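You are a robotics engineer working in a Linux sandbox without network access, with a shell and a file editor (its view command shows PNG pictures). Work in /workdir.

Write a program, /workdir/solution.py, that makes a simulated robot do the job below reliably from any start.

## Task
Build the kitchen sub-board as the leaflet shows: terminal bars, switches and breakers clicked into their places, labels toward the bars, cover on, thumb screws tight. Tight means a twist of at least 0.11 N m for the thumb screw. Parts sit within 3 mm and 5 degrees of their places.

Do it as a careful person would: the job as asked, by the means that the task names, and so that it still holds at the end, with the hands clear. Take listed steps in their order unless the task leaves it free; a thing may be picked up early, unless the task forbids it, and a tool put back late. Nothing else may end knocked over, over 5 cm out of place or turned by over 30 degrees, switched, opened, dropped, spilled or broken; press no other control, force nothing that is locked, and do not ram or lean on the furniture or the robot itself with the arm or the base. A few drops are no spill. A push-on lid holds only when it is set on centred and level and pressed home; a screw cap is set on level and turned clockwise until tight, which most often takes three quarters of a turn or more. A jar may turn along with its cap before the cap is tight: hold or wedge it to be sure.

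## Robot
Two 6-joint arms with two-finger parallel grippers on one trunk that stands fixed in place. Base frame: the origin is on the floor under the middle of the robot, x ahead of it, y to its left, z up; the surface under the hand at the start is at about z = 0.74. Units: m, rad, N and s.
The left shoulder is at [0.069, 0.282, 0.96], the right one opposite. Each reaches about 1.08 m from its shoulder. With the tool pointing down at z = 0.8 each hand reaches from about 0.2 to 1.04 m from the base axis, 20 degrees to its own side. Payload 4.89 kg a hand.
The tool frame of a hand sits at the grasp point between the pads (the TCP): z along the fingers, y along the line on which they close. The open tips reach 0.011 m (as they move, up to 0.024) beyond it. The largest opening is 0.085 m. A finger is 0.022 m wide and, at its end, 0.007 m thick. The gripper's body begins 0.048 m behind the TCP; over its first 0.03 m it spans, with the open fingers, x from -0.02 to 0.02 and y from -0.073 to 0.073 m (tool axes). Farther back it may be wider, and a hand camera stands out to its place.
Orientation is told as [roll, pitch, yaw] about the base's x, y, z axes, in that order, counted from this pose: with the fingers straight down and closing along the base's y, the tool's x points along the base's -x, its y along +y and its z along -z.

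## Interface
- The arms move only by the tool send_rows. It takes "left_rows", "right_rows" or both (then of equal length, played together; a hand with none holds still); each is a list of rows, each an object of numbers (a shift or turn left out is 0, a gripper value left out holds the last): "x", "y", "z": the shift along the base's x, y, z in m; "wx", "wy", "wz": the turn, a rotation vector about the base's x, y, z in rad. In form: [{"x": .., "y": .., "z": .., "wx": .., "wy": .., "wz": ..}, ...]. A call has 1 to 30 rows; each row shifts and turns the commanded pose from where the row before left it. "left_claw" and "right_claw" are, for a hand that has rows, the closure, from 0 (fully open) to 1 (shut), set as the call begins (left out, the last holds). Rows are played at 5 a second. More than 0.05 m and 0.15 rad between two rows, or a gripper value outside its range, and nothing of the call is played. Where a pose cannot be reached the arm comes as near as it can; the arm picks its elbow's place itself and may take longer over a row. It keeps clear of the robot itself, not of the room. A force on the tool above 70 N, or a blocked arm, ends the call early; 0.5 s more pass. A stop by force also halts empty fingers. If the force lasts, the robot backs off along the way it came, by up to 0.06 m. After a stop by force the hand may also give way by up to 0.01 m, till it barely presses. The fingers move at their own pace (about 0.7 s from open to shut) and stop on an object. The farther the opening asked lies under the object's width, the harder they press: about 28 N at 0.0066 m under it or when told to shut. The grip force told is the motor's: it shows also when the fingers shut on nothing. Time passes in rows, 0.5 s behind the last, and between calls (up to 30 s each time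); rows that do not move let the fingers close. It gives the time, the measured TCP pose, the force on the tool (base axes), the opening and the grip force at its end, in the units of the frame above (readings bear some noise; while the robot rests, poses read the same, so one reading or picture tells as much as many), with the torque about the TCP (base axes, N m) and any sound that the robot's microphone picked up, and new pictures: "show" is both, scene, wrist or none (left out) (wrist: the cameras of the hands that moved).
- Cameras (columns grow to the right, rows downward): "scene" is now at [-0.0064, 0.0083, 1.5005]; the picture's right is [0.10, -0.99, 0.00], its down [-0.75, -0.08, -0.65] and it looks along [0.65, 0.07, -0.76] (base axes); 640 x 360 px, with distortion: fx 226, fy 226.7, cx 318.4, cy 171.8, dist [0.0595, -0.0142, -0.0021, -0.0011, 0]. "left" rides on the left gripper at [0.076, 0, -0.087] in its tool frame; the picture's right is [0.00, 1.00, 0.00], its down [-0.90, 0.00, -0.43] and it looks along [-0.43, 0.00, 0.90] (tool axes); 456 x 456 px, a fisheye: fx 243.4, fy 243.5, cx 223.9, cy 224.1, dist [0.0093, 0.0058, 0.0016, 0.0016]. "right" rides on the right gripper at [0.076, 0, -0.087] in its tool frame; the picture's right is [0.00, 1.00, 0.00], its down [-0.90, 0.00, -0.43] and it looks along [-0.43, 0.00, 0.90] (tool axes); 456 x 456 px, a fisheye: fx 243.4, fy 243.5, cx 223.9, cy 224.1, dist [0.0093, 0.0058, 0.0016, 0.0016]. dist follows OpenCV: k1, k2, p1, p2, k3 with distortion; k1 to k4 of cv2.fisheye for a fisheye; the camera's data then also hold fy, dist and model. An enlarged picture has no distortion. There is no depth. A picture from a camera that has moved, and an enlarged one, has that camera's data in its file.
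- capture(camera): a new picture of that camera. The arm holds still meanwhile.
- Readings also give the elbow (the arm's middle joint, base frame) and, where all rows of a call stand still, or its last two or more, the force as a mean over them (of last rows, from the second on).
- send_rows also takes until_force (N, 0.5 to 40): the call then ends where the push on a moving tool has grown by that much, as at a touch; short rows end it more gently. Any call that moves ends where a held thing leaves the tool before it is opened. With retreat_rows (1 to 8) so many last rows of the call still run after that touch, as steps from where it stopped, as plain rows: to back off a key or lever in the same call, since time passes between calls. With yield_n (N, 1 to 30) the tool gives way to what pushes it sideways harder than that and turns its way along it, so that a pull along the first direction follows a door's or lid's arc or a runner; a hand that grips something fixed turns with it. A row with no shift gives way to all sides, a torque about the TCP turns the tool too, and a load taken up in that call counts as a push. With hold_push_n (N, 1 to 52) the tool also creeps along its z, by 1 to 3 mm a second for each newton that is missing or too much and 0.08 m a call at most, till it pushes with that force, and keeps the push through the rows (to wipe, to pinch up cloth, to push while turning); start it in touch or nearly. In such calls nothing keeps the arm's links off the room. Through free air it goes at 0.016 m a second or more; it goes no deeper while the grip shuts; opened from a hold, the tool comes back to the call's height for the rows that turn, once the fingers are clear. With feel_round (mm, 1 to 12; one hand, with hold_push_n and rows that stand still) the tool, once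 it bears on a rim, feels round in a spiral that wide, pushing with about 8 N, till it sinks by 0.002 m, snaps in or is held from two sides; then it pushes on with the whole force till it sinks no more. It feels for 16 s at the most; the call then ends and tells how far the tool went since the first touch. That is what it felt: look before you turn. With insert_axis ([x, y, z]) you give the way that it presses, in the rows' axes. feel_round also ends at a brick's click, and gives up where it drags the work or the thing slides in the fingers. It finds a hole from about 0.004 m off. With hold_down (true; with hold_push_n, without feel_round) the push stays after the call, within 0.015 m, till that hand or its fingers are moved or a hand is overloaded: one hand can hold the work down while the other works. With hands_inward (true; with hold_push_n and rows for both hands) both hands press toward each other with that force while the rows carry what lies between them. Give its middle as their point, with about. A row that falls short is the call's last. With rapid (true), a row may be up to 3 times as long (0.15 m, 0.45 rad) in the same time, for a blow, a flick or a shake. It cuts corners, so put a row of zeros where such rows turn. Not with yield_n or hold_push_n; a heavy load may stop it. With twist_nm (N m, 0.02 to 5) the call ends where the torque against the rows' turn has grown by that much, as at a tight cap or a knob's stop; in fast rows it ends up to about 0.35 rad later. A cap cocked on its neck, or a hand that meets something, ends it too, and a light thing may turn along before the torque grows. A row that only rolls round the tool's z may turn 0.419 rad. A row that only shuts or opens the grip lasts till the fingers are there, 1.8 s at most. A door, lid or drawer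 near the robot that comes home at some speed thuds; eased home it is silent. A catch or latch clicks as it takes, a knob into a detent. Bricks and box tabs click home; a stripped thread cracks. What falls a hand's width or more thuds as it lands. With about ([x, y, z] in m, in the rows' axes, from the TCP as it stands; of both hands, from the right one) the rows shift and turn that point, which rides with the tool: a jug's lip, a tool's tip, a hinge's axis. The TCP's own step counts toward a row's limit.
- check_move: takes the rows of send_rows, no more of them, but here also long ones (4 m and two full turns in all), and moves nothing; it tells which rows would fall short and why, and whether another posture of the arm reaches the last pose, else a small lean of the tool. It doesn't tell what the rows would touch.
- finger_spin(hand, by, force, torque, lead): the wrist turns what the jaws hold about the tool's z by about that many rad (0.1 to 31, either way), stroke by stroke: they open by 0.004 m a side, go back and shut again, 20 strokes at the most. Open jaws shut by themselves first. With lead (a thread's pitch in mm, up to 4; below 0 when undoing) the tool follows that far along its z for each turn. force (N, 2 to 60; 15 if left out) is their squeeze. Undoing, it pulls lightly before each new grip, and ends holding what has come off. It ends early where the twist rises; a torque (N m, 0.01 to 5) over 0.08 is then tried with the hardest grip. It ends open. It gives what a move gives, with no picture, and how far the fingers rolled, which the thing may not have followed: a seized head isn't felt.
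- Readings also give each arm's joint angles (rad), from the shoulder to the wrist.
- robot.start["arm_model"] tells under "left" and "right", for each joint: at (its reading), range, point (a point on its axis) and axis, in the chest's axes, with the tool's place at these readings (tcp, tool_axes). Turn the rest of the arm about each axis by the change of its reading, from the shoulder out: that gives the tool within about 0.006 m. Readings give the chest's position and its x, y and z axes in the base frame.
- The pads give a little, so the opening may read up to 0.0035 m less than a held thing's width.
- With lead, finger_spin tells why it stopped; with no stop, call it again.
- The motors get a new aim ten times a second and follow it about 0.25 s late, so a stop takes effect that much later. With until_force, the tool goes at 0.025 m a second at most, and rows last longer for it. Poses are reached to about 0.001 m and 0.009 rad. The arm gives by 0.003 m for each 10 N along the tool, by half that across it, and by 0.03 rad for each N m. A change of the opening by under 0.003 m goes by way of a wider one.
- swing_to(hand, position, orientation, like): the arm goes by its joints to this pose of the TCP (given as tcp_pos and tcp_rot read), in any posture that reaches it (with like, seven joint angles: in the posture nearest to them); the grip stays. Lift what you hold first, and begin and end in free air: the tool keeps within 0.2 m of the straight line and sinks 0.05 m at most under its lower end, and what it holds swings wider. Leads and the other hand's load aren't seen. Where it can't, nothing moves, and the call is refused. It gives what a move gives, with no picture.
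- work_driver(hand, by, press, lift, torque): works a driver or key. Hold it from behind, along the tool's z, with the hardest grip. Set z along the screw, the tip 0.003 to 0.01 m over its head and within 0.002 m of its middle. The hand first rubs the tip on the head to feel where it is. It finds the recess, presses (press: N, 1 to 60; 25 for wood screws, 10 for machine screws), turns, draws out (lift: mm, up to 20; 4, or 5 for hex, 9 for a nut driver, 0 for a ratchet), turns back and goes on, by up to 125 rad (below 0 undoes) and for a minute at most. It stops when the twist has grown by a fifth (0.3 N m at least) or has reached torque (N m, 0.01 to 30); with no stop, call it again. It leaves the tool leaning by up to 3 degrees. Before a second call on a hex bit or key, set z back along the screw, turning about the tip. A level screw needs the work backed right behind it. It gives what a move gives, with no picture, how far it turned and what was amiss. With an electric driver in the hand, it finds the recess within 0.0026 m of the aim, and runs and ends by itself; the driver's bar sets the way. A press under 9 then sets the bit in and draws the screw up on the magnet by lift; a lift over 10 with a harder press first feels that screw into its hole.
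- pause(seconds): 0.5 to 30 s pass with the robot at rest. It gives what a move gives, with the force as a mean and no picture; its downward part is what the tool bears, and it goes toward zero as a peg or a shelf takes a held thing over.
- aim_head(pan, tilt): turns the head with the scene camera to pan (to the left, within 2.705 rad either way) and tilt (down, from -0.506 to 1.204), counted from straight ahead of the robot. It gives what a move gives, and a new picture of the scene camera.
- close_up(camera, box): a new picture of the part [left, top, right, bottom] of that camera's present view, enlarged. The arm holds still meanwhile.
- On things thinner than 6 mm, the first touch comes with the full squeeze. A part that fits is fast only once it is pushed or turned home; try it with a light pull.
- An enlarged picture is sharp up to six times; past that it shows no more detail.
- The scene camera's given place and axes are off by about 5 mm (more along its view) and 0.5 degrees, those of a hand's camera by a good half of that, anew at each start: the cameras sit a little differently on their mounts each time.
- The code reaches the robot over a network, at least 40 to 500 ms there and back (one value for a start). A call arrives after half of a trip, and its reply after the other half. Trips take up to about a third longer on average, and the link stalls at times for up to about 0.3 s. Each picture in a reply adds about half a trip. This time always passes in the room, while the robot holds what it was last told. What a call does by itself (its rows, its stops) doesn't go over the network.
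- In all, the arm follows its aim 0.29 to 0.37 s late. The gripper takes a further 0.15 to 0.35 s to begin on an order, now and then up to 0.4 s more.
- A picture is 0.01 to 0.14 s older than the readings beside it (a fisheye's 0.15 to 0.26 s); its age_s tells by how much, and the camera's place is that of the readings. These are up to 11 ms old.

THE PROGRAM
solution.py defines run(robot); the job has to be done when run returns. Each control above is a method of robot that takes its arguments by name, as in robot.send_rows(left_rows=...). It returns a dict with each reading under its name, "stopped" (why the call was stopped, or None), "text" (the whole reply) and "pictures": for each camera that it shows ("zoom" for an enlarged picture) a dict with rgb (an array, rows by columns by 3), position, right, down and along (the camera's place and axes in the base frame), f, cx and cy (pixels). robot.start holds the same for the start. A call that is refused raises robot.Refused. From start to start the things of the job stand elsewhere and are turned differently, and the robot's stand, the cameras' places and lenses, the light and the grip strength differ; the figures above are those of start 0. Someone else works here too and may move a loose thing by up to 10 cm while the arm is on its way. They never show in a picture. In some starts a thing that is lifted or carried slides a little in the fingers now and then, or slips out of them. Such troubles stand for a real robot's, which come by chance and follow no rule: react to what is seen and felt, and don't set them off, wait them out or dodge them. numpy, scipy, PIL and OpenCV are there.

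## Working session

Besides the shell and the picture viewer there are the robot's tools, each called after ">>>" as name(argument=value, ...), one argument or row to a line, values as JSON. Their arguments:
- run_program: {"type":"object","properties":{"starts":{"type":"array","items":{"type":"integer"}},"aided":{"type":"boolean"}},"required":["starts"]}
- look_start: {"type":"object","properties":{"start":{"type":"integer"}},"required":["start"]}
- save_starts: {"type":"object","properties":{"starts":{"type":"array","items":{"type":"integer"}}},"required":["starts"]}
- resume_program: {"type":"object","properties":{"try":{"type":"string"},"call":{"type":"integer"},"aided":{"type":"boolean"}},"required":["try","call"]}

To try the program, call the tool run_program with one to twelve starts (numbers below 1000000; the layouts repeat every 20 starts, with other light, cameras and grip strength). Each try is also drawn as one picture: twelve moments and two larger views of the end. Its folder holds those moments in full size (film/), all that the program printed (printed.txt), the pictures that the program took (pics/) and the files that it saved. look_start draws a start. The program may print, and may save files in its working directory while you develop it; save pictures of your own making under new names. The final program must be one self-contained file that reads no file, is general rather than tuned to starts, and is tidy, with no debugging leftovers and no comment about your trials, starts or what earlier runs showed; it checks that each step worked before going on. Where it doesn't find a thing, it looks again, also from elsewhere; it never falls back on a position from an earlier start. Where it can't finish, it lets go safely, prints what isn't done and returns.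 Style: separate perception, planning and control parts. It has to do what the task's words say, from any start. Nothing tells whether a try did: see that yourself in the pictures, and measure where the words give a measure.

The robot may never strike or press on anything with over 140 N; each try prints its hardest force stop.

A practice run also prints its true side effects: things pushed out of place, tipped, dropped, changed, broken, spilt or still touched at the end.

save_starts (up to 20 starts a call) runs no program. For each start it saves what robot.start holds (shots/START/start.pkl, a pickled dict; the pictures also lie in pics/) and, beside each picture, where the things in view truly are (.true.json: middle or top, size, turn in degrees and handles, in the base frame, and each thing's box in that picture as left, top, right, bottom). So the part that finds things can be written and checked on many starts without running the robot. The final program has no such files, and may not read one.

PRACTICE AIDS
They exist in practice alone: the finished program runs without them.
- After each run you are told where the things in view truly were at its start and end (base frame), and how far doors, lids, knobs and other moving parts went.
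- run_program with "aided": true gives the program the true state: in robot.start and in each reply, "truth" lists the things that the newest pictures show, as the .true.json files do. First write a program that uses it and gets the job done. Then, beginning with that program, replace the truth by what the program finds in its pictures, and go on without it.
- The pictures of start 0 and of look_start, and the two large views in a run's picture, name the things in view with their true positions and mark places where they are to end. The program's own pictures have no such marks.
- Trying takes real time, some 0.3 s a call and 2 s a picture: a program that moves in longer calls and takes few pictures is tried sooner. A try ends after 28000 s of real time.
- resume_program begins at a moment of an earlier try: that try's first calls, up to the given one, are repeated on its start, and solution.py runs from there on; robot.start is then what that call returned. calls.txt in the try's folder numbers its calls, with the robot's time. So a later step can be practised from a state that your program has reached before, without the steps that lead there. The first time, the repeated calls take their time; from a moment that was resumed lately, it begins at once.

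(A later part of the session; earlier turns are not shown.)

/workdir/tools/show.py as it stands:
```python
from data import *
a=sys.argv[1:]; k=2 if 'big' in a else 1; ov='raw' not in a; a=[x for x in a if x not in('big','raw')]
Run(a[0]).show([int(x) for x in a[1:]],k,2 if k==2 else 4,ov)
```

>>> run_program(
  starts=[849,845,850,854,858],
  aided=true,
)

```text
start 849: the program ran to its end; ended at 1284 s after 521 calls; force stops 0; side effects: none; picture: runs/033_start849/film.png
truly, at the start (base frame, m): sub-board back box middle [0.588, 0.023, 0.775], turned -174.0 degrees; sub-board cover middle [0.596, 0.391, 0.776], turned 45.0 degrees; red main switch middle [0.733, -0.469, 0.778], turned -91.0 degrees; grey trip switch middle [0.577, -0.2, 0.787], turned 145.0 degrees; purple hob breaker middle [0.587, -0.306, 0.787], turned -85.0 degrees; orange oven breaker middle [0.721, -0.232, 0.787], turned -85.0 degrees; teal socket breaker middle [0.592, -0.368, 0.787], turned -85.0 degrees; yellow light breaker middle [0.726, -0.293, 0.787], turned -85.0 degrees; blue terminal bar middle [0.788, 0.072, 0.752], turned 6.0 degrees; green terminal bar middle [0.756, 0.182, 0.758], turned 81.0 degrees; thumb screw middle [0.778, 0.324, 0.763], turned -177.0 degrees; thumb screw middle [0.845, 0.342, 0.754], turned 2.0 degrees; sub-board parts board middle [0.656, -0.3, 0.744], turned -85.0 degrees; sub-board parts board middle [0.664, 0.329, 0.753], turned -90.0 degrees; brown spares box tuck flap middle [0.91, -0.568, 0.741], turned to -0.0 degrees (shut 90.0, open 0.0); brown spares box left lid wing middle [0.789, -0.659, 0.741], turned to 0.0 degrees (shut 90.0, open 0.0)
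truly, at the end (base frame, m): sub-board back box middle [0.588, 0.024, 0.775], turned -175.0 degrees; sub-board cover middle [0.587, 0.023, 0.802], turned -175.0 degrees; red main switch middle [0.64, 0.042, 0.802], turned -175.0 degrees; grey trip switch middle [0.605, 0.039, 0.802], turned -175.0 degrees; purple hob breaker middle [0.578, 0.037, 0.802], turned -175.0 degrees; orange oven breaker middle [0.56, 0.035, 0.802], turned -175.0 degrees; teal socket breaker middle [0.542, 0.033, 0.802], turned -175.0 degrees; yellow light breaker middle [0.524, 0.032, 0.802], turned -175.0 degrees; blue terminal bar middle [0.635, -0.027, 0.777], turned 5.0 degrees; green terminal bar middle [0.551, -0.035, 0.777], turned -175.0 degrees; thumb screw middle [0.682, 0.046, 0.814], turned 111.0 degrees; thumb screw middle [0.491, 0.029, 0.814], turned -39.0 degrees; blue hinge carton middle [0.58, -0.83, 0.749], turned 86.0 degrees
truly, parts that move: brown spares box tuck flap turns from 90 (shut) to 0 (open) degrees: -0 at the start, -0 to -0 on the way, -0 at the end; brown spares box left lid wing turns from 90 (shut) to 0 (open) degrees: 0 at the start, 0 to 0 on the way, 0 at the end; brown spares box lid turns from 90 (shut) to 0 (open) degrees: -0 at the start, -0 to -0 on the way, -0 at the end; brown spares box left back ear turns from 90 (shut) to 0 (open) degrees: 0 at the start, 0 to 0 on the way, 0 at the end
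fitting the first thumb screw: a finger met something on the way down
The first thumb screw is tight at 0.19 N m.
The second thumb screw is tight at 0.20 N m.
The sub-board is built.

start 845: the program ran to its end; ended at 1159 s after 490 calls; force stops 0; side effects: none; picture: runs/033_start845/film.png
truly, at the start (base frame, m): sub-board back box middle [0.497, -0.001, 0.775], turned 107.0 degrees; sub-board cover middle [0.588, 0.403, 0.776], turned -109.0 degrees; red main switch middle [0.752, -0.46, 0.784], turned 9.0 degrees; grey trip switch middle [0.633, -0.423, 0.787], turned -107.0 degrees; purple hob breaker middle [0.594, -0.307, 0.787], turned -92.0 degrees; orange oven breaker middle [0.736, -0.249, 0.787], turned -92.0 degrees; teal socket breaker middle [0.592, -0.369, 0.787], turned -92.0 degrees; yellow light breaker middle [0.734, -0.311, 0.787], turned -92.0 degrees; blue terminal bar middle [0.752, -0.057, 0.752], turned 172.0 degrees; green terminal bar middle [0.827, 0.416, 0.758], turned -55.0 degrees; thumb screw middle [0.613, 0.181, 0.754], turned 143.0 degrees; thumb screw middle [0.859, 0.335, 0.754], turned 56.0 degrees; sub-board parts board middle [0.664, -0.309, 0.744], turned -92.0 degrees; sub-board parts board middle [0.642, 0.385, 0.753], turned -109.0 degrees
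truly, at the end (base frame, m): sub-board back box middle [0.497, -0.002, 0.775], turned 107.0 degrees; sub-board cover middle [0.497, -0.003, 0.802], turned 107.0 degrees; red main switch middle [0.527, -0.049, 0.802], turned 107.0 degrees; grey trip switch middle [0.516, -0.014, 0.802], turned 107.0 degrees; purple hob breaker middle [0.508, 0.011, 0.802], turned 107.0 degrees; orange oven breaker middle [0.503, 0.028, 0.802], turned 107.0 degrees; teal socket breaker middle [0.497, 0.045, 0.802], turned 107.0 degrees; yellow light breaker middle [0.492, 0.062, 0.802], turned 107.0 degrees; blue terminal bar middle [0.457, -0.058, 0.777], turned -72.0 degrees; thumb screw middle [0.539, -0.089, 0.814], turned 52.0 degrees; thumb screw middle [0.482, 0.094, 0.814], turned -12.0 degrees; blue hinge carton middle [0.58, -0.83, 0.749], turned 86.0 degrees
truly, parts that move: brown spares box tuck flap turns from 90 (shut) to 0 (open) degrees: -0 at the start, -0 to -0 on the way, -0 at the end; brown spares box left lid wing turns from 90 (shut) to 0 (open) degrees: 0 at the start, 0 to 0 on the way, 0 at the end; brown spares box lid turns from 90 (shut) to 0 (open) degrees: -0 at the start, -0 to -0 on the way, -0 at the end; brown spares box left back ear turns from 90 (shut) to 0 (open) degrees: 0 at the start, 0 to 0 on the way, 0 at the end
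The first thumb screw is tight at 0.19 N m.
The second thumb screw is tight at 0.25 N m.
The sub-board is built.

start 850: the program ran to its end; ended at 1298 s after 530 calls; force stops 0; side effects: none; picture: runs/033_start850/film.png
truly, at the start (base frame, m): sub-board back box middle [0.628, -0.065, 0.775], turned 10.0 degrees; sub-board cover middle [0.583, 0.288, 0.776], turned -121.0 degrees; red main switch middle [0.809, -0.426, 0.787], turned 88.0 degrees; grey trip switch middle [0.717, -0.518, 0.778], turned -19.0 degrees; purple hob breaker middle [0.647, -0.335, 0.787], turned -91.0 degrees; orange oven breaker middle [0.788, -0.276, 0.787], turned -91.0 degrees; teal socket breaker middle [0.646, -0.397, 0.787], turned -91.0 degrees; yellow light breaker middle [0.787, -0.338, 0.787], turned -91.0 degrees; blue terminal bar middle [0.826, -0.086, 0.752], turned 80.0 degrees; green terminal bar middle [0.858, 0.091, 0.752], turned -102.0 degrees; thumb screw middle [0.772, 0.294, 0.763], turned -154.0 degrees; thumb screw middle [0.846, 0.438, 0.754], turned 31.0 degrees; sub-board parts board middle [0.725, 0.275, 0.753], turned -90.0 degrees; sub-board parts board middle [0.717, -0.336, 0.744], turned -91.0 degrees
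truly, at the end (base frame, m): sub-board back box middle [0.628, -0.065, 0.775], turned 10.0 degrees; sub-board cover middle [0.628, -0.064, 0.802], turned 10.0 degrees; red main switch middle [0.577, -0.088, 0.802], turned 10.0 degrees; grey trip switch middle [0.613, -0.082, 0.802], turned 10.0 degrees; purple hob breaker middle [0.64, -0.077, 0.802], turned 10.0 degrees; orange oven breaker middle [0.657, -0.074, 0.802], turned 10.0 degrees; teal socket breaker middle [0.675, -0.071, 0.802], turned 10.0 degrees; yellow light breaker middle [0.692, -0.068, 0.802], turned 10.0 degrees; blue terminal bar middle [0.577, -0.018, 0.777], turned 10.0 degrees; green terminal bar middle [0.66, -0.004, 0.777], turned 10.0 degrees; thumb screw middle [0.536, -0.095, 0.814], turned -178.0 degrees; thumb screw middle [0.725, -0.063, 0.814], turned -41.0 degrees
truly, parts that move: brown spares box tuck flap turns from 90 (shut) to 0 (open) degrees: -0 at the start, -0 to -0 on the way, -0 at the end; brown spares box left lid wing turns from 90 (shut) to 0 (open) degrees: 0 at the start, 0 to 0 on the way, 0 at the end; brown spares box lid turns from 90 (shut) to 0 (open) degrees: -0 at the start, -0 to -0 on the way, -0 at the end; brown spares box left back ear turns from 90 (shut) to 0 (open) degrees: 0 at the start, 0 to 0 on the way, 0 at the end
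tightening the first thumb screw: a finger met something on the way down
The second thumb screw is tight at 0.18 N m.
The first thumb screw is tight at 0.22 N m.
The sub-board is built.

start 854: the program ran to its end; ended at 1254 s after 562 calls; force stops 0; side effects: none; picture: runs/033_start854/film.png
truly, at the start (base frame, m): sub-board back box middle [0.647, 0.126, 0.775], turned -88.0 degrees; sub-board cover middle [0.487, 0.453, 0.775], turned -77.0 degrees; red main switch middle [0.728, -0.373, 0.778], turned -46.0 degrees; grey trip switch middle [0.514, 0.102, 0.778], turned 2.0 degrees; purple hob breaker middle [0.539, -0.206, 0.787], turned -90.0 degrees; orange oven breaker middle [0.679, -0.143, 0.787], turned -90.0 degrees; teal socket breaker middle [0.54, -0.268, 0.787], turned -90.0 degrees; yellow light breaker middle [0.679, -0.205, 0.787], turned -90.0 degrees; blue terminal bar middle [0.8, 0.537, 0.752], turned -122.0 degrees; green terminal bar middle [0.728, 0.596, 0.752], turned -92.0 degrees; thumb screw middle [0.725, 0.352, 0.763], turned 34.0 degrees; thumb screw middle [0.634, 0.427, 0.763], turned 162.0 degrees; sub-board parts board middle [0.609, -0.206, 0.744], turned -90.0 degrees; sub-board parts board middle [0.615, 0.416, 0.753], turned -89.0 degrees; sub-board leaflet middle [0.904, 0.052, 0.873], turned -89.0 degrees
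truly, at the end (base frame, m): sub-board back box middle [0.649, 0.126, 0.775], turned -88.0 degrees; sub-board cover middle [0.65, 0.125, 0.802], turned -88.0 degrees; red main switch middle [0.633, 0.179, 0.802], turned -88.0 degrees; grey trip switch middle [0.635, 0.143, 0.802], turned -88.0 degrees; purple hob breaker middle [0.635, 0.116, 0.802], turned -88.0 degrees; orange oven breaker middle [0.636, 0.099, 0.802], turned -88.0 degrees; teal socket breaker middle [0.636, 0.081, 0.802], turned -88.0 degrees; yellow light breaker middle [0.637, 0.063, 0.802], turned -88.0 degrees; blue terminal bar middle [0.703, 0.169, 0.777], turned 92.0 degrees; green terminal bar middle [0.705, 0.085, 0.777], turned 92.0 degrees; thumb screw middle [0.632, 0.221, 0.814], turned -73.0 degrees; thumb screw middle [0.638, 0.029, 0.814], turned 34.0 degrees; blue hinge carton middle [0.53, -0.73, 0.749], turned 86.0 degrees; brown spares box left inner wall middle [0.651, -0.755, 0.741], turned to 0.0 degrees (shut 90.0, open 0.0)
truly, parts that move: brown spares box left inner wall turns from 90 (shut) to 0 (open) degrees: 0 at the start, 0 to 0 on the way, 0 at the end; brown spares box tuck flap turns from 90 (shut) to 0 (open) degrees: -0 at the start, -0 to -0 on the way, -0 at the end; brown spares box lid turns from 90 (shut) to 0 (open) degrees: -0 at the start, -0 to -0 on the way, -0 at the end; brown spares box left lid wing turns from 90 (shut) to 0 (open) degrees: 0 at the start, 0 to 0 on the way, 0 at the end; brown spares box left back ear turns from 90 (shut) to 0 (open) degrees: 0 at the start, 0 to 0 on the way, 0 at the end
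fitting the main switch: it slipped in the fingers
The first thumb screw is tight at 0.19 N m.
The second thumb screw is tight at 0.23 N m.
The sub-board is built.

start 858: the program ran to its end; ended at 1280 s after 537 calls; force stops 0; side effects: none; picture: runs/033_start858/film.png
truly, at the start (base frame, m): sub-board back box middle [0.515, -0.031, 0.775], turned -56.0 degrees; sub-board cover middle [0.567, 0.275, 0.776], turned -90.0 degrees; red main switch middle [0.74, -0.439, 0.787], turned 106.0 degrees; grey trip switch middle [0.415, -0.508, 0.778], turned 3.0 degrees; purple hob breaker middle [0.547, -0.34, 0.787], turned -89.0 degrees; orange oven breaker middle [0.686, -0.276, 0.787], turned -89.0 degrees; teal socket breaker middle [0.548, -0.402, 0.787], turned -89.0 degrees; yellow light breaker middle [0.687, -0.338, 0.787], turned -89.0 degrees; blue terminal bar middle [0.728, 0.098, 0.752], turned 131.0 degrees; green terminal bar middle [0.781, 0.354, 0.76], turned -159.0 degrees; thumb screw middle [0.821, 0.274, 0.754], turned 70.0 degrees; thumb screw middle [0.641, 0.425, 0.754], turned 116.0 degrees; sub-board parts board middle [0.617, -0.339, 0.744], turned -89.0 degrees; sub-board parts board middle [0.625, 0.275, 0.753], turned -90.0 degrees; sub-board leaflet middle [0.924, -0.072, 0.873], turned -82.0 degrees
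truly, at the end (base frame, m): sub-board back box middle [0.514, -0.031, 0.775], turned -56.0 degrees; sub-board cover middle [0.515, -0.031, 0.802], turned -56.0 degrees; red main switch middle [0.472, 0.005, 0.802], turned -56.0 degrees; grey trip switch middle [0.493, -0.024, 0.802], turned -56.0 degrees; purple hob breaker middle [0.508, -0.046, 0.802], turned -56.0 degrees; orange oven breaker middle [0.518, -0.062, 0.802], turned -56.0 degrees; teal socket breaker middle [0.528, -0.076, 0.802], turned -56.0 degrees; yellow light breaker middle [0.538, -0.091, 0.802], turned -56.0 degrees; blue terminal bar middle [0.536, 0.034, 0.777], turned 125.0 degrees; green terminal bar middle [0.584, -0.035, 0.777], turned 124.0 degrees; thumb screw middle [0.557, -0.118, 0.814], turned -4.0 degrees; thumb screw middle [0.449, 0.04, 0.814], turned 38.0 degrees; blue hinge carton middle [0.53, -0.88, 0.749], turned 86.0 degrees
truly, parts that move: brown spares box tuck flap turns from 90 (shut) to 0 (open) degrees: -0 at the start, -0 to -0 on the way, -0 at the end; brown spares box lid turns from 90 (shut) to 0 (open) degrees: -0 at the start, -0 to -0 on the way, -0 at the end; brown spares box left lid wing turns from 90 (shut) to 0 (open) degrees: 0 at the start, 0 to 0 on the way, 0 at the end; brown spares box left back ear turns from 90 (shut) to 0 (open) degrees: 0 at the start, 0 to 0 on the way, 0 at the end
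fitting the socket breaker: it slipped in the fingers
The first thumb screw is tight at 0.19 N m.
The second thumb screw is tight at 0.19 N m.
The sub-board is built.
```

```bash
cd /workdir; cp -r src src_033; for d in runs/033*; do echo $d; grep -n '!!' $d/log.txt; done; cat tools/lg.sh; cat dev/log.py | head -120
```

```text
runs/033_start845
runs/033_start849
293:291   707 !! grasp a finger met something on the way down
runs/033_start850
341:354   832 !! tighten a finger met something on the way down
runs/033_start854
107:132   355 !! insert it slipped in the fingers
runs/033_start858
206:215   526 !! insert it slipped in the fingers
#!/bin/bash
# lg.sh RUN from to [nosee]
awk -v a=$2 -v b=$3 '$1>=a && $1<=b' /workdir/runs/$1*/log.txt | { if [ -n "$4" ]; then grep -v "  see \|  spot"; else cat; fi; } | sed -E "s/'(left|right)_claw'/c/; s/'twist_nm'/tw/; s/'until_force'/uf/; s/'hold_push_n'/hp/; s/F changed by as much as was asked; t/STOP/; s/ +/ /g; s/ Tz [-0-9.]+//; s/^ //" | cut -c1-150
import pickle, time, traceback, os
LOG = dict(views=[], truth={}, t=0.0, n=globals().get('RESUME_N', 0), job=None, wall=time.time(), cpu=time.process_time())
def say(*a):
    with open('log.txt', 'a') as f:
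        print('%3d %5.0f' % (LOG['n'], LOG['t']), *a, file=f)
def r1(v, k=1e3, n=1): return '[' + ' '.join('%.*f' % (n, x * k) for x in np.ravel(v)) + ']'
TRUE = {'back box': 'sub-board back box', 'cover': 'sub-board cover', 'main switch': 'red main switch', 'trip switch': 'grey trip switch', 'hob breaker': 'purple hob breaker', 'oven breaker': 'orange oven breaker', 'socket breaker': 'teal socket breaker', 'light breaker': 'yellow light breaker', 'first thumb screw': 'thumb screw', 'second thumb screw': 'thumb screw'}
def versus(name, shape, pose):
    if pose is None: return 'None'
    m = apply(pose, shape.middle if name != 'back box' else (0, 0, 0.0355)); yaw = np.degrees(np.arctan2(pose[1, 0], pose[0, 0])); tilt = np.degrees(np.arccos(np.clip(pose[2, 2], -1, 1)))
    s = '%s y%.1f t%.1f' % (r1(m), yaw, tilt)
    ts = LOG['truth'].get(TRUE.get(name, name))
    if ts:
        t = min(ts, key=lambda t: np.linalg.norm(m - t['centre']))
        s += ' | true d%s y%.0f t%.0f' % (r1(m - t['centre']), t['yaw'], t['tilt'])
    return s
class Spy:
    def __init__(self, robot):
        self._r = robot; self.start = robot.start; self.Refused = robot.Refused; self._truth(robot.start)
    def _truth(self, o):
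        t = o.get('truth') or []; t = t if isinstance(t, list) else t.get('things', [])
        if t:
            LOG['truth'] = {}
            for k in t:
                if 'size' in k: LOG['truth'].setdefault(k['name'], []).append(k)
    def __getattr__(self, name):
        f = getattr(self._r, name)
        def call(**k):
            o = f(**k); LOG['n'] += 1; LOG['t'] = o.get('t', LOG['t']); self._truth(o)
            if name in ('send_rows', 'finger_spin'):
                h = k.get('hand') or ('left' if 'left_rows' in k else 'right')
                opts = {a: (round(b, 2) if isinstance(b, float) else b) for a, b in k.items() if not a.endswith('rows') and a != 'hand'}
                if opts or o.get('stopped') or o.get('heard') or LOG.get('all'):
                    say('   ', h[0], len(k.get(h + '_rows', [])), opts, r1(o[h + '_tcp_pos']), 'F', r1(o[h + '_force'], 1, 0), 'Tz %.2f' % o[h + '_wrist_torque'][2], 'w%.1f' % (o[h + '_opening'] * 1e3), 'g%.0f' % o[h + '_gripper_force'], str(o.get('stopped') or '').replace(' (%s hand)' % h, '').replace('stopped in row ', '').replace('the force on the tool', 'F')[:int(LOG.get('w', 40))], o.get('heard') or '')
            return o
        return call
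def wrap(owner, name, after=None, before=None):
    get = (lambda: owner[name]) if isinstance(owner, dict) else (lambda: getattr(owner, name))
    f = get()
    def g(*a, **k):
        if before: before(*a, **k)
        t0 = time.process_time()
        try: r = f(*a, **k)
        except Setback as e:
            if not getattr(e, 'said', 0): say('!!', name, e); e.said = 1
            raise
        if after: after(r, time.process_time() - t0, *a, **k)
        return r
    if isinstance(owner, dict): owner[name] = g
    else: setattr(owner, name, g)
def name_of(shape):
    s = LOG['job'].scene
    return next((t.name for t in [s.box, *s.parts, *s.stands, *s.boards, s.block] if t.shape is shape), '?')
def fit_text(f, shape): return 'e%.2f c%.2f s%.1f %s' % (f.edges, f.colours, f.seen, versus(name_of(shape), shape, f.pose))
def keep_view(v, dt, who, *a):
    job = LOG['job']; s = job.scene; v.number = len(LOG['views'])
    hand = getattr(who, 'name', 'scene')
    if hand != 'scene':
        pass
    LOG['views'].append(dict(n=LOG['n'], hand=hand, png=cv2.imencode('.png', v.rgb.astype(np.uint8))[1], stated=v.stated, f=v.f, centre=v.centre, tool=getattr(who, 'pose', None), opening=getattr(who, 'opening', None),
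        load=getattr(getattr(who, 'load', None), 'name', None), before={t.name: t.pose for t in s.known()}, fitted=[p.name for p in s.fitted], truth=LOG['truth'], fits=[]))
def said_fit(f, dt, sights, shape, *a, **k):
    ns = [s.view.number for s in sights]
    for n in ns: LOG['views'][n]['fits'].append((name_of(shape), f.pose, f.edges, f.colours))
    say('  see', name_of(shape)[:9], 'v%s' % (ns[0] if len(ns) == 1 else len(ns) * '*'), fit_text(f, shape))
def said_plan(p, dt, planner, *a, **k):
    part = planner.part
    t = part.pose @ p.tool
    say('  plan', p.arm.name, 'seat' if p.to_seat else 'DOWN at ' + r1(p.target[:3, 3], n=0), 'w%.0f/%.0f' % (p.width * 1e3, p.opening * 1e3), 'tcp', r1(p.tool[:3, 3], n=0), 'z', r1(p.tool[:3, 2], 1, 2), 'lean %.2f/%.2f' % (lean(t), lean(p.target @ p.tool)), 'roll %.1f/%.1f' % (p.arm.roll(t), p.arm.roll(p.target @ p.tool)), '%.0fs' % dt)
G = globals()
wrap(Hand, 'look', keep_view); wrap(Head, 'look', keep_view)
wrap(G, 'follow_up', said_fit); wrap(Planner, 'first_transfer', said_plan); wrap(G, 'route')
wrap(Scene, 'best_fit_at', lambda f, dt, s, th, sights, spot, thorough=False, *a, **k: say('  spot', th.name[:9], 'T' * thorough, r1(spot, n=0), 'v%d-%d' % (min(x.view.number for x in sights), max(x.view.number for x in sights)), fit_text(f, th.shape), '%.0fs' % dt))
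wrap(Scene, 'search_block', lambda f, dt, s, *a: say('  block', fit_text(f, s.block.shape)))
wrap(Scene, 'calibrate', lambda ok, dt, s, cam, vs: say('  cal', ok, len(vs), r1(step_between(frame(), cam.correction)), versus('back box', s.box.shape, s.box.pose)))
wrap(Scene, 'track_held', lambda ok, dt, s, part, v, tool: say('  held', ok, r1(step_between(part._before, part.pose)[:3] @ tool[:3, :3]), r1(step_between(part._before, part.pose)[3:] @ tool[:3, :3], n=0)), lambda s, part, v, tool: setattr(part, '_before', part.pose))
wrap(Scene, 'join', lambda ok, dt, s, part: part.pose is not None and say('  JOIN', part.name, r1(step_between(s.seat_of(part, part.pose), inv(s.box.pose) @ part.pose))))
wrap(Job, 'push_home', lambda ok, dt, j, hand, goal, *a: say('  push', ok, r1(step_between(goal, hand.pose))))
wrap(Hand, 'press', lambda r, dt, h, z, f: say('  pressed %.1f' % ((h.pose[2, 3] - z) * 1e3), r1(step_between(h.load.seat, inv(LOG['job'].scene.box.pose) @ h.load.pose)[:3])))
for n in ('grasp', 'insert', 'set_down', 'recover', 'find', 'check_load', 'tighten', 'fit', 'calibrate'):
    if hasattr(Job, n): wrap(Job, n, before=(lambda n: lambda *a, **k: say(' ', n.upper(), getattr(a[-1], 'name', '')))(n) if n in ('set_down', 'recover', 'find') else None)
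def save_state(job, tag):
    s = job.scene
    state = dict(poses={t.name: t.pose for t in [s.box, *s.parts, *s.stands, *s.boards, s.block]}, fitted=[p.name for p in s.fitted], table_z=s.table_z, cams={n: (h.camera.correction, h.camera.table) for n, h in job.hands.items()}, head=job.head.camera.table, mounts={n: h.mount for n, h in job.hands.items()})
    LOG.setdefault('states', {})[LOG['n']] = (tag, state)
for n in ('fit', 'tighten'): wrap(Job, n, before=(lambda n: lambda j, p: (say('==', n.replace('fit', 'fitt') + 'ing the', p.name), save_state(j, n + ' ' + p.name)))(n))
wrap(Job, 'recover', lambda r, dt, j: say('  recovered; loose', [p.name[:5] for p in j.scene.loose]))
wrap(Planner, 'first_transfer', before=lambda *a: save_state(LOG['job'], 'plan'))
_init = Job.__init__
def _job_init(self, robot):
    LOG['job'] = self; _init(self, robot)
    if 'RESUME' in G:
        st = pickle.loads(bytes.fromhex(RESUME)); s = self.scene; s.table_z = st['table_z']
        for t in [s.box, *s.parts, *s.stands, *s.boards, s.block]: t.pose = None if st['poses'][t.name] is None else np.array(st['poses'][t.name])
        for p in s.parts:
            if p.name in st['fitted']: s.join(p)
        for n, h in self.hands.items(): h.camera.correction, h.camera.table = map(np.array, st['cams'][n])
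        self.has_stock = True
Job.__init__ = _job_init
_run = run
def run(robot):
    try: _run(Spy(robot))
    except Exception:
        say(traceback.format_exc()); print('crash')
    finally:
        save_state(LOG['job'], 'end'); say('cpu %.0f wall %.0f' % (time.process_time() - LOG['cpu'], time.time() - LOG['wall']))
        pickle.dump({k: v for k, v in LOG.items() if k != 'job'}, open('log.pkl', 'wb'))
wrap(Scene, 'depth_of', lambda d, dt, s, screw, vs: say('  depth %.1f' % (d * 1e3)))
wrap(Hand, 'wring', lambda t, dt, h, *a: say('  wring %.3f' % t))
wrap(Scene, 'fit_in_post', lambda f, dt, s, th, *a: f.pose is not None and say('  post', fit_text(f, th.shape)))
```

View /workdir/runs/033_start850/film.png

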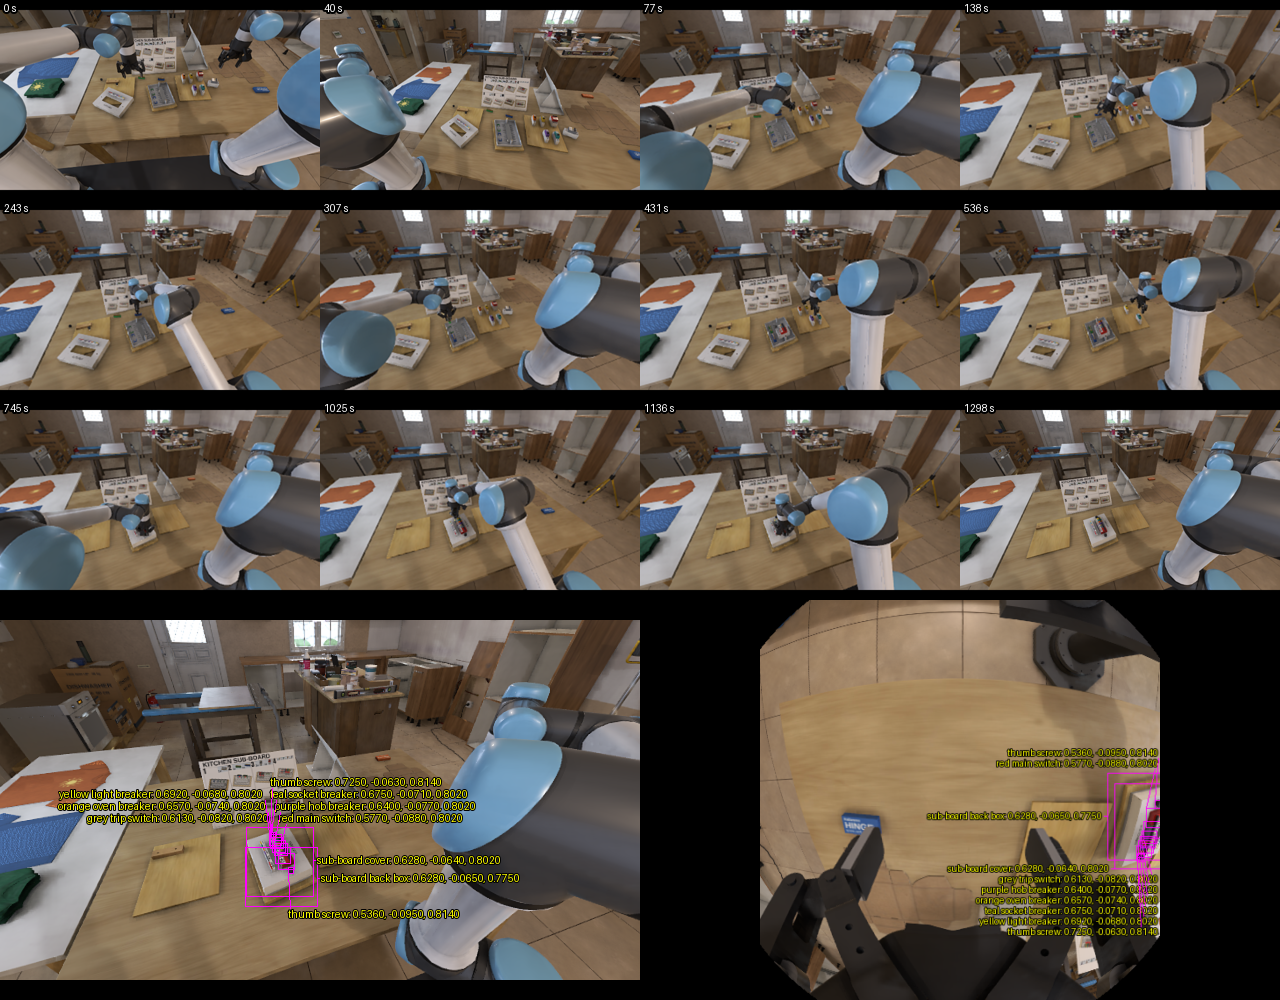

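```bash
cd /workdir; tools/lg.sh 033_start850 290 400 | cut -c1-140 | head -130
```

```text
292 709 see first thu v*** e0.76 c0.81 s1.0 [771.1 294.3 762.0] y24.0 t0.1 | true d[-0.9 0.3 -1.0] y-154 t0
292 709 plan left seat w18/32 tcp [0 0 39] z [0.00 0.00 -1.00] lean 0.00/0.00 roll -0.1/0.3 1s
294 715 l 2 {c: 0.62} [770.4 296.2 876.9] F [0 -1 -1] w32.7 g0 
295 715 see first thu v101 e0.83 c0.80 s1.0 [771.2 294.4 762.0] y24.0 t0.1 | true d[-0.8 0.4 -1.0] y-154 t0
297 718 see first thu v102 e0.84 c0.75 s1.0 [771.2 294.2 762.0] y24.0 t0.1 | true d[-0.8 0.2 -1.0] y-154 t0
298 719 l 2 {uf: 4} [770.6 293.8 806.2] F [1 -0 -0] w32.7 g0 
299 721 l 4 {uf: 4} [771.5 294.4 785.6] F [0 0 1] w32.7 g0 
300 723 l 3 {c: 1.0} [771.4 294.3 785.5] F [-1 -0 0] w19.0 g44 
301 726 l 6 {uf: 8} [770.7 294.4 812.0] F [0 -0 0] w19.0 g45 
303 731 see first thu v103 e0.84 c0.74 s1.0 [536.9 -94.2 879.4] y9.9 t0.4 | true d[-0.1 0.8 -0.6] y-147 t0
303 731 held True [-0.0 0.6 -0.5] [3 0 -0]
304 731 see back box v104 e0.49 c0.68 s0.5 [627.3 -64.4 775.2] y9.9 t0.0 | true d[-0.7 0.6 0.2] y10 t0
306 737 l 10 {uf: 4} [535.9 -94.6 854.1] F [0 0 0] w19.0 g45 
307 737 see first thu v105 e0.89 c0.75 s1.0 [536.0 -94.3 830.9] y9.9 t0.1 | true d[-0.0 0.7 -0.1] y-147 t1
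307 737 held True [-0.0 0.0 -0.0] [0 -0 -0]
308 737 see back box v106 e0.79 c0.58 s0.3 [627.5 -64.2 775.2] y9.9 t0.0 | true d[-0.5 0.8 0.2] y10 t0
309 740 l 1 {uf: 4} [534.9 -94.4 853.9] F [0 -0 0] w19.0 g45 
310 744 l 29 {uf: 2.5} [534.9 -95.4 842.5] F [0 1 -0] w19.0 g45 20: STOP 
310 744 pressed 1.1 [-0.2 -0.1 1.1]
311 746 l 12 {uf: 5.0} [534.9 -95.1 841.2] F [0 -0 -0] w19.0 g44 4: STOPh 
311 746 pressed -0.2 [-0.2 0.1 -0.2]
311 746 push True [-0.3 0.1 -0.2 0.5 -1.2 0.5]
312 748 l 2 {c: 0.72} [534.9 -95.1 841.2] F [-0 0 -0] w23.2 g0 
314 751 l 2 {c: 0.29} [534.5 -93.1 870.3] F [0 0 0] w60.6 g0 
315 751 see back box v107 e0.83 c0.67 s0.5 [627.1 -64.5 775.3] y9.9 t0.0 | true d[-0.9 0.5 0.3] y10 t0
315 751 see first thu v107 e0.81 c0.78 s0.9 [534.5 -94.8 818.2] y9.9 t0.1 | true d[-0.5 0.2 -0.8] y-147 t0
315 751 JOIN first thumb screw [-0.3 -0.0 -0.3 0.3 -1.4 0.3]
315 751 == fitting the second thumb screw
317 759 l 2 {c: 0.0} [746.7 437.9 998.0] F [0 0 0] w85.1 g0 
322 766 see second th v*** e0.70 c0.79 s1.0 [845.1 438.9 753.4] y25.5 t0.0 | true d[-0.9 0.9 -0.6] y31 t0
322 766 plan left seat w18/32 tcp [0 0 39] z [0.00 0.00 -1.00] lean 0.00/0.00 roll 0.3/0.1 1s
324 772 l 2 {c: 0.62} [845.0 438.1 874.5] F [0 0 -0] w32.2 g0 
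325 772 see second th v111 e0.77 c0.83 s1.0 [845.0 438.6 753.4] y25.5 t0.0 | true d[-1.0 0.6 -0.6] y31 t0
327 775 see second th v112 e0.89 c0.80 s1.0 [845.2 438.7 753.4] y25.5 t0.0 | true d[-0.8 0.7 -0.6] y31 t0
328 777 l 2 {uf: 4} [846.1 440.3 798.6] F [0 -0 1] w32.2 g0 
329 779 l 4 {uf: 4} [846.0 438.0 778.7] F [-0 0 0] w32.2 g0 
330 781 l 3 {c: 1.0} [846.0 437.9 778.7] F [-0 0 0] w18.6 g45 
331 783 l 6 {uf: 8} [847.1 438.1 803.9] F [-0 -0 0] w18.6 g45 
333 788 see second th v113 e0.87 c0.81 s1.0 [722.4 -63.4 876.3] y-20.2 t0.4 | true d[-0.6 0.6 -0.7] y-15 t0
333 788 held True [0.0 0.6 0.1] [2 0 -0]
334 788 see back box v114 e0.80 c0.72 s0.5 [627.4 -64.2 774.9] y9.9 t0.0 | true d[-0.6 0.8 -0.1] y10 t0
336 794 l 10 {uf: 4} [725.1 -62.2 857.2] F [1 -0 1] w18.6 g45 
337 794 see second th v115 e0.85 c0.78 s1.0 [724.9 -61.9 831.4] y-20.2 t0.3 | true d[-0.1 0.1 -0.6] y-15 t0
337 794 held True [0.0 0.1 0.0] [0 0 -0]
338 794 see back box v116 e0.89 c0.73 s0.4 [627.6 -64.3 775.0] y9.9 t0.0 | true d[-0.4 0.7 0.0] y10 t0
339 797 l 1 {uf: 4} [725.1 -62.3 857.2] F [-1 -1 -1] w18.6 g45 
340 800 l 29 {uf: 2.5} [725.2 -62.5 849.2] F [0 0 -0] w18.6 g45 13: STOP 
340 800 pressed 5.6 [0.5 0.1 5.6]
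341 806 l 24 {hp: 1.5, 'insert_axis': [0, 0, -1]} [725.0 -63.1 843.1] F [0 1 2] w18.6 g44 
342 808 l 10 {uf: 5.0} [725.0 -63.1 843.1] F [0 -1 1] w18.6 g45 5: STOPh 
342 808 pressed -0.5 [0.2 -0.4 -0.5]
342 808 push True [0.4 -0.5 -0.5 3.4 2.1 -1.6]
343 810 l 2 {c: 0.72} [726.0 -63.5 843.1] F [0 -1 -0] w22.9 g0 
345 813 l 2 {c: 0.29} [723.7 -63.8 866.5] F [-1 0 0] w60.2 g0 
346 813 see back box v117 e0.91 c0.71 s0.4 [627.8 -64.8 775.3] y9.8 t0.0 | true d[-0.2 0.2 0.3] y10 t0
346 813 see second th v117 e0.87 c0.81 s0.9 [724.4 -62.5 817.7] y-20.2 t0.2 | true d[-0.6 0.5 -1.3] y-14 t0
346 813 JOIN second thumb screw [-0.4 -0.1 -0.8 3.7 1.6 -0.7]
346 813 == tightening the first thumb screw
349 826 r 2 {c: 0.73} [534.4 -89.2 932.1] F [1 0 -0] w23.5 g0 
350 826 see back box v118 e0.79 c0.71 s0.6 [627.8 -65.1 775.3] y9.8 t0.0 | true d[-0.2 -0.1 0.3] y10 t0
352 829 see back box v119 e0.81 c0.73 s0.5 [628.1 -64.9 775.1] y9.8 t0.0 | true d[0.1 0.1 0.1] y10 t0
353 831 r 1 {uf: 4} [534.8 -97.9 861.1] F [0 0 -1] w23.5 g0 
354 832 r 4 {uf: 4} [536.1 -97.7 854.2] F [0 1 0] w23.5 g1 4: STOPh 
354 832 !! tighten a finger met something on the way down
354 832 RECOVER 
358 845 l 2 {c: 0.0} [580.3 224.4 1090.5] F [0 -0 1] w85.0 g0 
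368 867 r 2 {c: 0.0} [579.3 -120.1 1091.1] F [1 0 0] w85.2 g0 
375 878 see back box v***** e0.73 c0.61 s1.0 [627.7 -65.2 775.1] y9.8 t0.0 | true d[-0.3 -0.2 0.1] y10 t0
381 892 see back box v*** e0.77 c0.67 s1.0 [627.7 -65.1 775.3] y9.8 t0.0 | true d[-0.3 -0.1 0.3] y10 t0
381 892 JOIN first thumb screw [0.0 -0.0 -0.0 0.0 0.0 0.0]
381 892 JOIN second thumb screw [0.0 -0.0 -0.0 0.0 0.0 0.0]
381 892 recovered; loose []
381 892 == tightening the second thumb screw
383 899 r 2 {c: 0.73} [721.8 -62.5 932.1] F [-0 -0 -0] w23.0 g0 
384 899 see back box v131 e0.79 c0.71 s0.5 [627.8 -65.2 775.2] y9.8 t0.0 | true d[-0.2 -0.2 0.2] y10 t0
386 902 see back box v132 e0.81 c0.71 s0.5 [627.9 -64.9 775.1] y9.8 t0.0 | true d[-0.1 0.1 0.1] y10 t0
387 904 r 2 {uf: 4} [726.0 -63.7 862.0] F [0 0 0] w23.0 g0 
388 906 r 4 {uf: 4} [725.2 -61.9 842.9] F [-0 0 -0] w23.0 g0 
389 907 r 4 {c: 0.73} [725.2 -62.2 842.7] F [-0 0 -0] w23.6 g0 
390 911 r 10 {tw: 0.18, c: 1.0} [725.2 -63.0 842.6] F [-1 -4 -0] w19.0 g45 
391 914 r 6 {c: 0.73} [725.7 -61.3 841.6] F [0 1 0] w23.1 g0 
392 917 r 10 {tw: 0.18, c: 1.0} [726.0 -63.3 842.0] F [4 -2 -1] w19.0 g45 
393 920 r 6 {c: 0.73} [724.4 -62.6 843.0] F [0 -0 0] w23.3 g0 
394 923 r 10 {tw: 0.18, c: 1.0} [724.8 -62.7 843.0] F [2 -3 0] w18.5 g45 
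395 926 r 6 {c: 0.73} [725.3 -62.7 842.9] F [-0 0 0] w23.2 g0 
396 930 r 10 {tw: 0.18, c: 1.0} [725.2 -63.2 842.7] F [-5 -1 0] w18.8 g45 
397 932 r 6 {c: 0.73} [724.5 -63.6 842.3] F [-1 -0 -1] w23.6 g0 
398 936 r 10 {tw: 0.18, c: 1.0} [724.1 -62.4 842.1] F [1 3 -0] w18.7 g45 
399 939 r 6 {c: 0.73} [724.8 -63.4 842.9] F [-1 -0 1] w23.2 g0 
400 942 r 10 {tw: 0.18, c: 1.0} [724.6 -62.3 842.5] F [-4 1 0] w18.4 g44 
```

```bash
cd /workdir; tools/lg.sh 033_start849 275 345 | cut -c1-140 | head -70
```

```text
275 670 see back box v94 e0.47 c0.61 s0.4 [588.2 23.2 774.7] y-174.5 t0.0 | true d[0.2 0.2 -0.3] y-175 t0
275 670 see cover v94 e0.90 c0.64 s0.9 [587.1 21.9 802.5] y-174.4 t2.9 | true d[0.1 -1.1 0.5] y-175 t3
275 670 JOIN cover [1.4 -0.1 0.8 -49.8 -6.8 2.0]
275 670 == fitting the first thumb screw
278 685 l 2 {c: 0.0} [676.2 321.6 1000.1] F [1 0 -0] w84.9 g0 
283 692 see first thu v*** e0.69 c0.77 s1.0 [777.1 322.6 762.2] y18.9 t0.0 | true d[-0.9 -1.4 -0.8] y-177 t0
283 692 plan left seat w18/32 tcp [0 0 39] z [0.00 0.00 -1.00] lean 0.00/0.00 roll -0.2/-0.1 0s
285 699 l 2 {c: 0.62} [775.9 321.5 875.3] F [1 -0 1] w32.1 g0 
286 699 see first thu v98 e0.70 c0.81 s1.0 [776.8 322.9 762.2] y18.9 t0.0 | true d[-1.2 -1.1 -0.8] y-177 t0
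288 701 see first thu v99 e0.87 c0.77 s1.0 [776.8 322.9 762.2] y18.9 t0.0 | true d[-1.2 -1.1 -0.8] y-177 t0
289 704 l 2 {uf: 4} [776.4 322.6 806.4] F [1 -0 -0] w32.1 g0 
290 706 l 4 {uf: 4} [776.4 322.5 790.2] F [-1 -1 1] w32.1 g0 4: STOPh 
291 707 !! grasp a finger met something on the way down
291 707 RECOVER 
294 715 l 2 {c: 0.0} [579.4 220.5 1089.2] F [0 0 0] w85.3 g0 
304 738 r 2 {c: 0.0} [580.6 -120.2 1091.2] F [-0 0 0] w85.2 g0 
311 749 see back box v**** e0.68 c0.68 s1.0 [588.3 21.8 775.0] y-174.5 t0.0 | true d[0.3 -1.2 -0.0] y-175 t0
311 749 see first thu v***** e0.82 c0.65 s1.0 [777.5 322.6 762.1] y18.9 t0.0 | true d[-0.5 -1.4 -0.9] y-177 t0
311 749 see second th v***** e0.81 c0.64 s1.0 [845.2 340.8 752.6] y22.6 t0.0 | true d[0.2 -1.2 -1.4] y2 t0
311 749 recovered; loose ['first', 'secon']
311 749 == fitting the first thumb screw
318 766 see first thu v*** e0.69 c0.80 s1.0 [777.1 322.6 762.3] y18.9 t0.1 | true d[-0.9 -1.4 -0.7] y-177 t0
318 766 plan left seat w18/32 tcp [0 0 39] z [0.00 0.00 -1.00] lean 0.00/0.00 roll 0.3/-0.1 0s
320 772 l 2 {c: 0.62} [776.5 322.8 875.0] F [0 -0 0] w32.4 g0 
321 772 see first thu v111 e0.74 c0.77 s1.0 [776.8 322.5 762.3] y18.9 t0.1 | true d[-1.2 -1.5 -0.7] y-177 t0
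323 775 see first thu v112 e0.80 c0.78 s1.0 [776.7 322.5 762.3] y18.9 t0.1 | true d[-1.3 -1.5 -0.7] y-177 t0
324 777 l 2 {uf: 4} [776.7 323.0 805.0] F [1 0 1] w32.4 g0 
325 779 l 4 {uf: 4} [776.4 322.0 790.0] F [-1 0 1] w32.4 g0 4: STOPh 
326 781 l 3 {c: 1.0} [776.3 322.0 790.5] F [0 0 1] w18.3 g44 
327 784 l 6 {uf: 8} [776.6 322.5 815.1] F [-0 0 1] w18.3 g44 
329 788 see first thu v113 e0.63 c0.79 s1.0 [683.0 44.0 877.9] y-24.4 t0.4 | true d[-1.0 -0.0 -0.1] y140 t1
329 788 held True [0.0 -0.7 0.5] [-2 0 0]
330 788 see back box v114 e0.74 c0.73 s0.5 [587.4 22.2 774.8] y-174.6 t0.0 | true d[-0.6 -0.8 -0.2] y-175 t0
332 794 l 10 {uf: 4} [682.0 46.6 859.4] F [0 -0 -0] w18.3 g43 
333 794 see first thu v115 e0.76 c0.77 s1.0 [682.4 45.3 830.8] y-24.4 t0.4 | true d[-1.6 -0.7 -1.2] y140 t1
333 794 held True [-0.0 -0.3 0.1] [-1 0 0]
334 794 see back box v116 e0.84 c0.72 s0.3 [587.5 22.2 774.6] y-174.6 t0.0 | true d[-0.5 -0.8 -0.4] y-175 t0
335 797 l 1 {uf: 4} [682.1 46.6 859.5] F [-0 -0 0] w18.3 g43 
336 801 l 28 {uf: 2.5} [681.4 46.9 851.2] F [-0 -1 0] w18.3 g44 14: STOP 
336 801 pressed 4.7 [0.4 -0.4 4.7]
337 807 l 24 {hp: 1.5, 'insert_axis': [0, 0, -1]} [681.1 47.1 846.5] F [-4 1 3] w18.3 g44 
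338 809 l 10 {uf: 5.0} [681.0 47.1 846.5] F [-0 -0 1] w18.3 g44 5: STOPh 
338 809 pressed -0.0 [0.8 -1.0 -0.0]
338 809 push True [-0.7 0.8 -0.0 1.7 4.9 3.3]
339 810 l 2 {c: 0.72} [681.9 46.6 846.6] F [-0 1 1] w23.2 g0 
341 814 l 2 {c: 0.29} [681.7 46.7 867.4] F [0 -0 0] w59.8 g0 
342 814 see back box v117 e0.85 c0.69 s0.3 [587.8 22.0 774.7] y-174.6 t0.0 | true d[-0.2 -1.0 -0.3] y-175 t0
342 814 see first thu v117 e0.74 c0.72 s1.0 [681.3 45.5 817.8] y-24.4 t0.3 | true d[-0.7 -0.5 -1.2] y140 t0
342 814 JOIN first thumb screw [0.8 -0.6 -0.2 -2.3 -4.7 3.1]
342 814 == fitting the second thumb screw
344 821 l 2 {c: 0.0} [745.0 341.9 997.7] F [-0 1 0] w85.2 g0 
```

```bash
cd /workdir; grep -h "  block\|spot.*board" runs/033*/log.txt runs/032*/log.txt | cut -c1-150; cd tools; python show.py ../runs/033_start849 96 98 99 111; sed -n 346,356p ../runs/033_start850/calls.txt | cut -c1-300
```

```text
 61   168   block e0.61 c0.68 s1.0 [747.0 412.5 757.1] y-108.8 t0.0
 61   187   block e0.10 c0.23 s0.3 [629.8 440.7 755.9] y-0.3 t0.0
 68   216   block e0.71 c0.77 s1.0 [813.5 336.0 757.7] y-90.0 t0.0
 73   217   block e0.07 c0.28 s0.7 [697.8 -146.4 754.7] y-89.6 t0.2
 61   177   block e0.12 c0.15 s0.6 [704.4 -276.5 756.7] y-89.4 t0.1
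 74   202   block e0.63 c0.65 s1.0 [764.8 434.8 759.2] y-90.1 t0.3
 61   162   block e0.30 c0.17 s1.0 [710.5 263.0 758.0] y179.9 t0.1
 54   164   block e0.10 c0.14 s0.6 [739.0 -231.8 755.7] y-84.8 t0.2
 63   167   block e0.80 c0.76 s1.0 [814.1 536.8 757.5] y-89.9 t0.1
 81   233   block e0.12 c0.18 s0.7 [573.7 -327.1 757.1] y87.6 t0.2
346 813.5 s close_up
347 819.8 s send_rows
348 824.4 s send_rows
349 826.4 s send_rows
350 826.6 s close_up
351 829.0 s send_rows
352 829.3 s close_up
353 830.8 s send_rows
354 832.4 s send_rows
355 834.2 s send_rows
356 839.0 s send_rows
```

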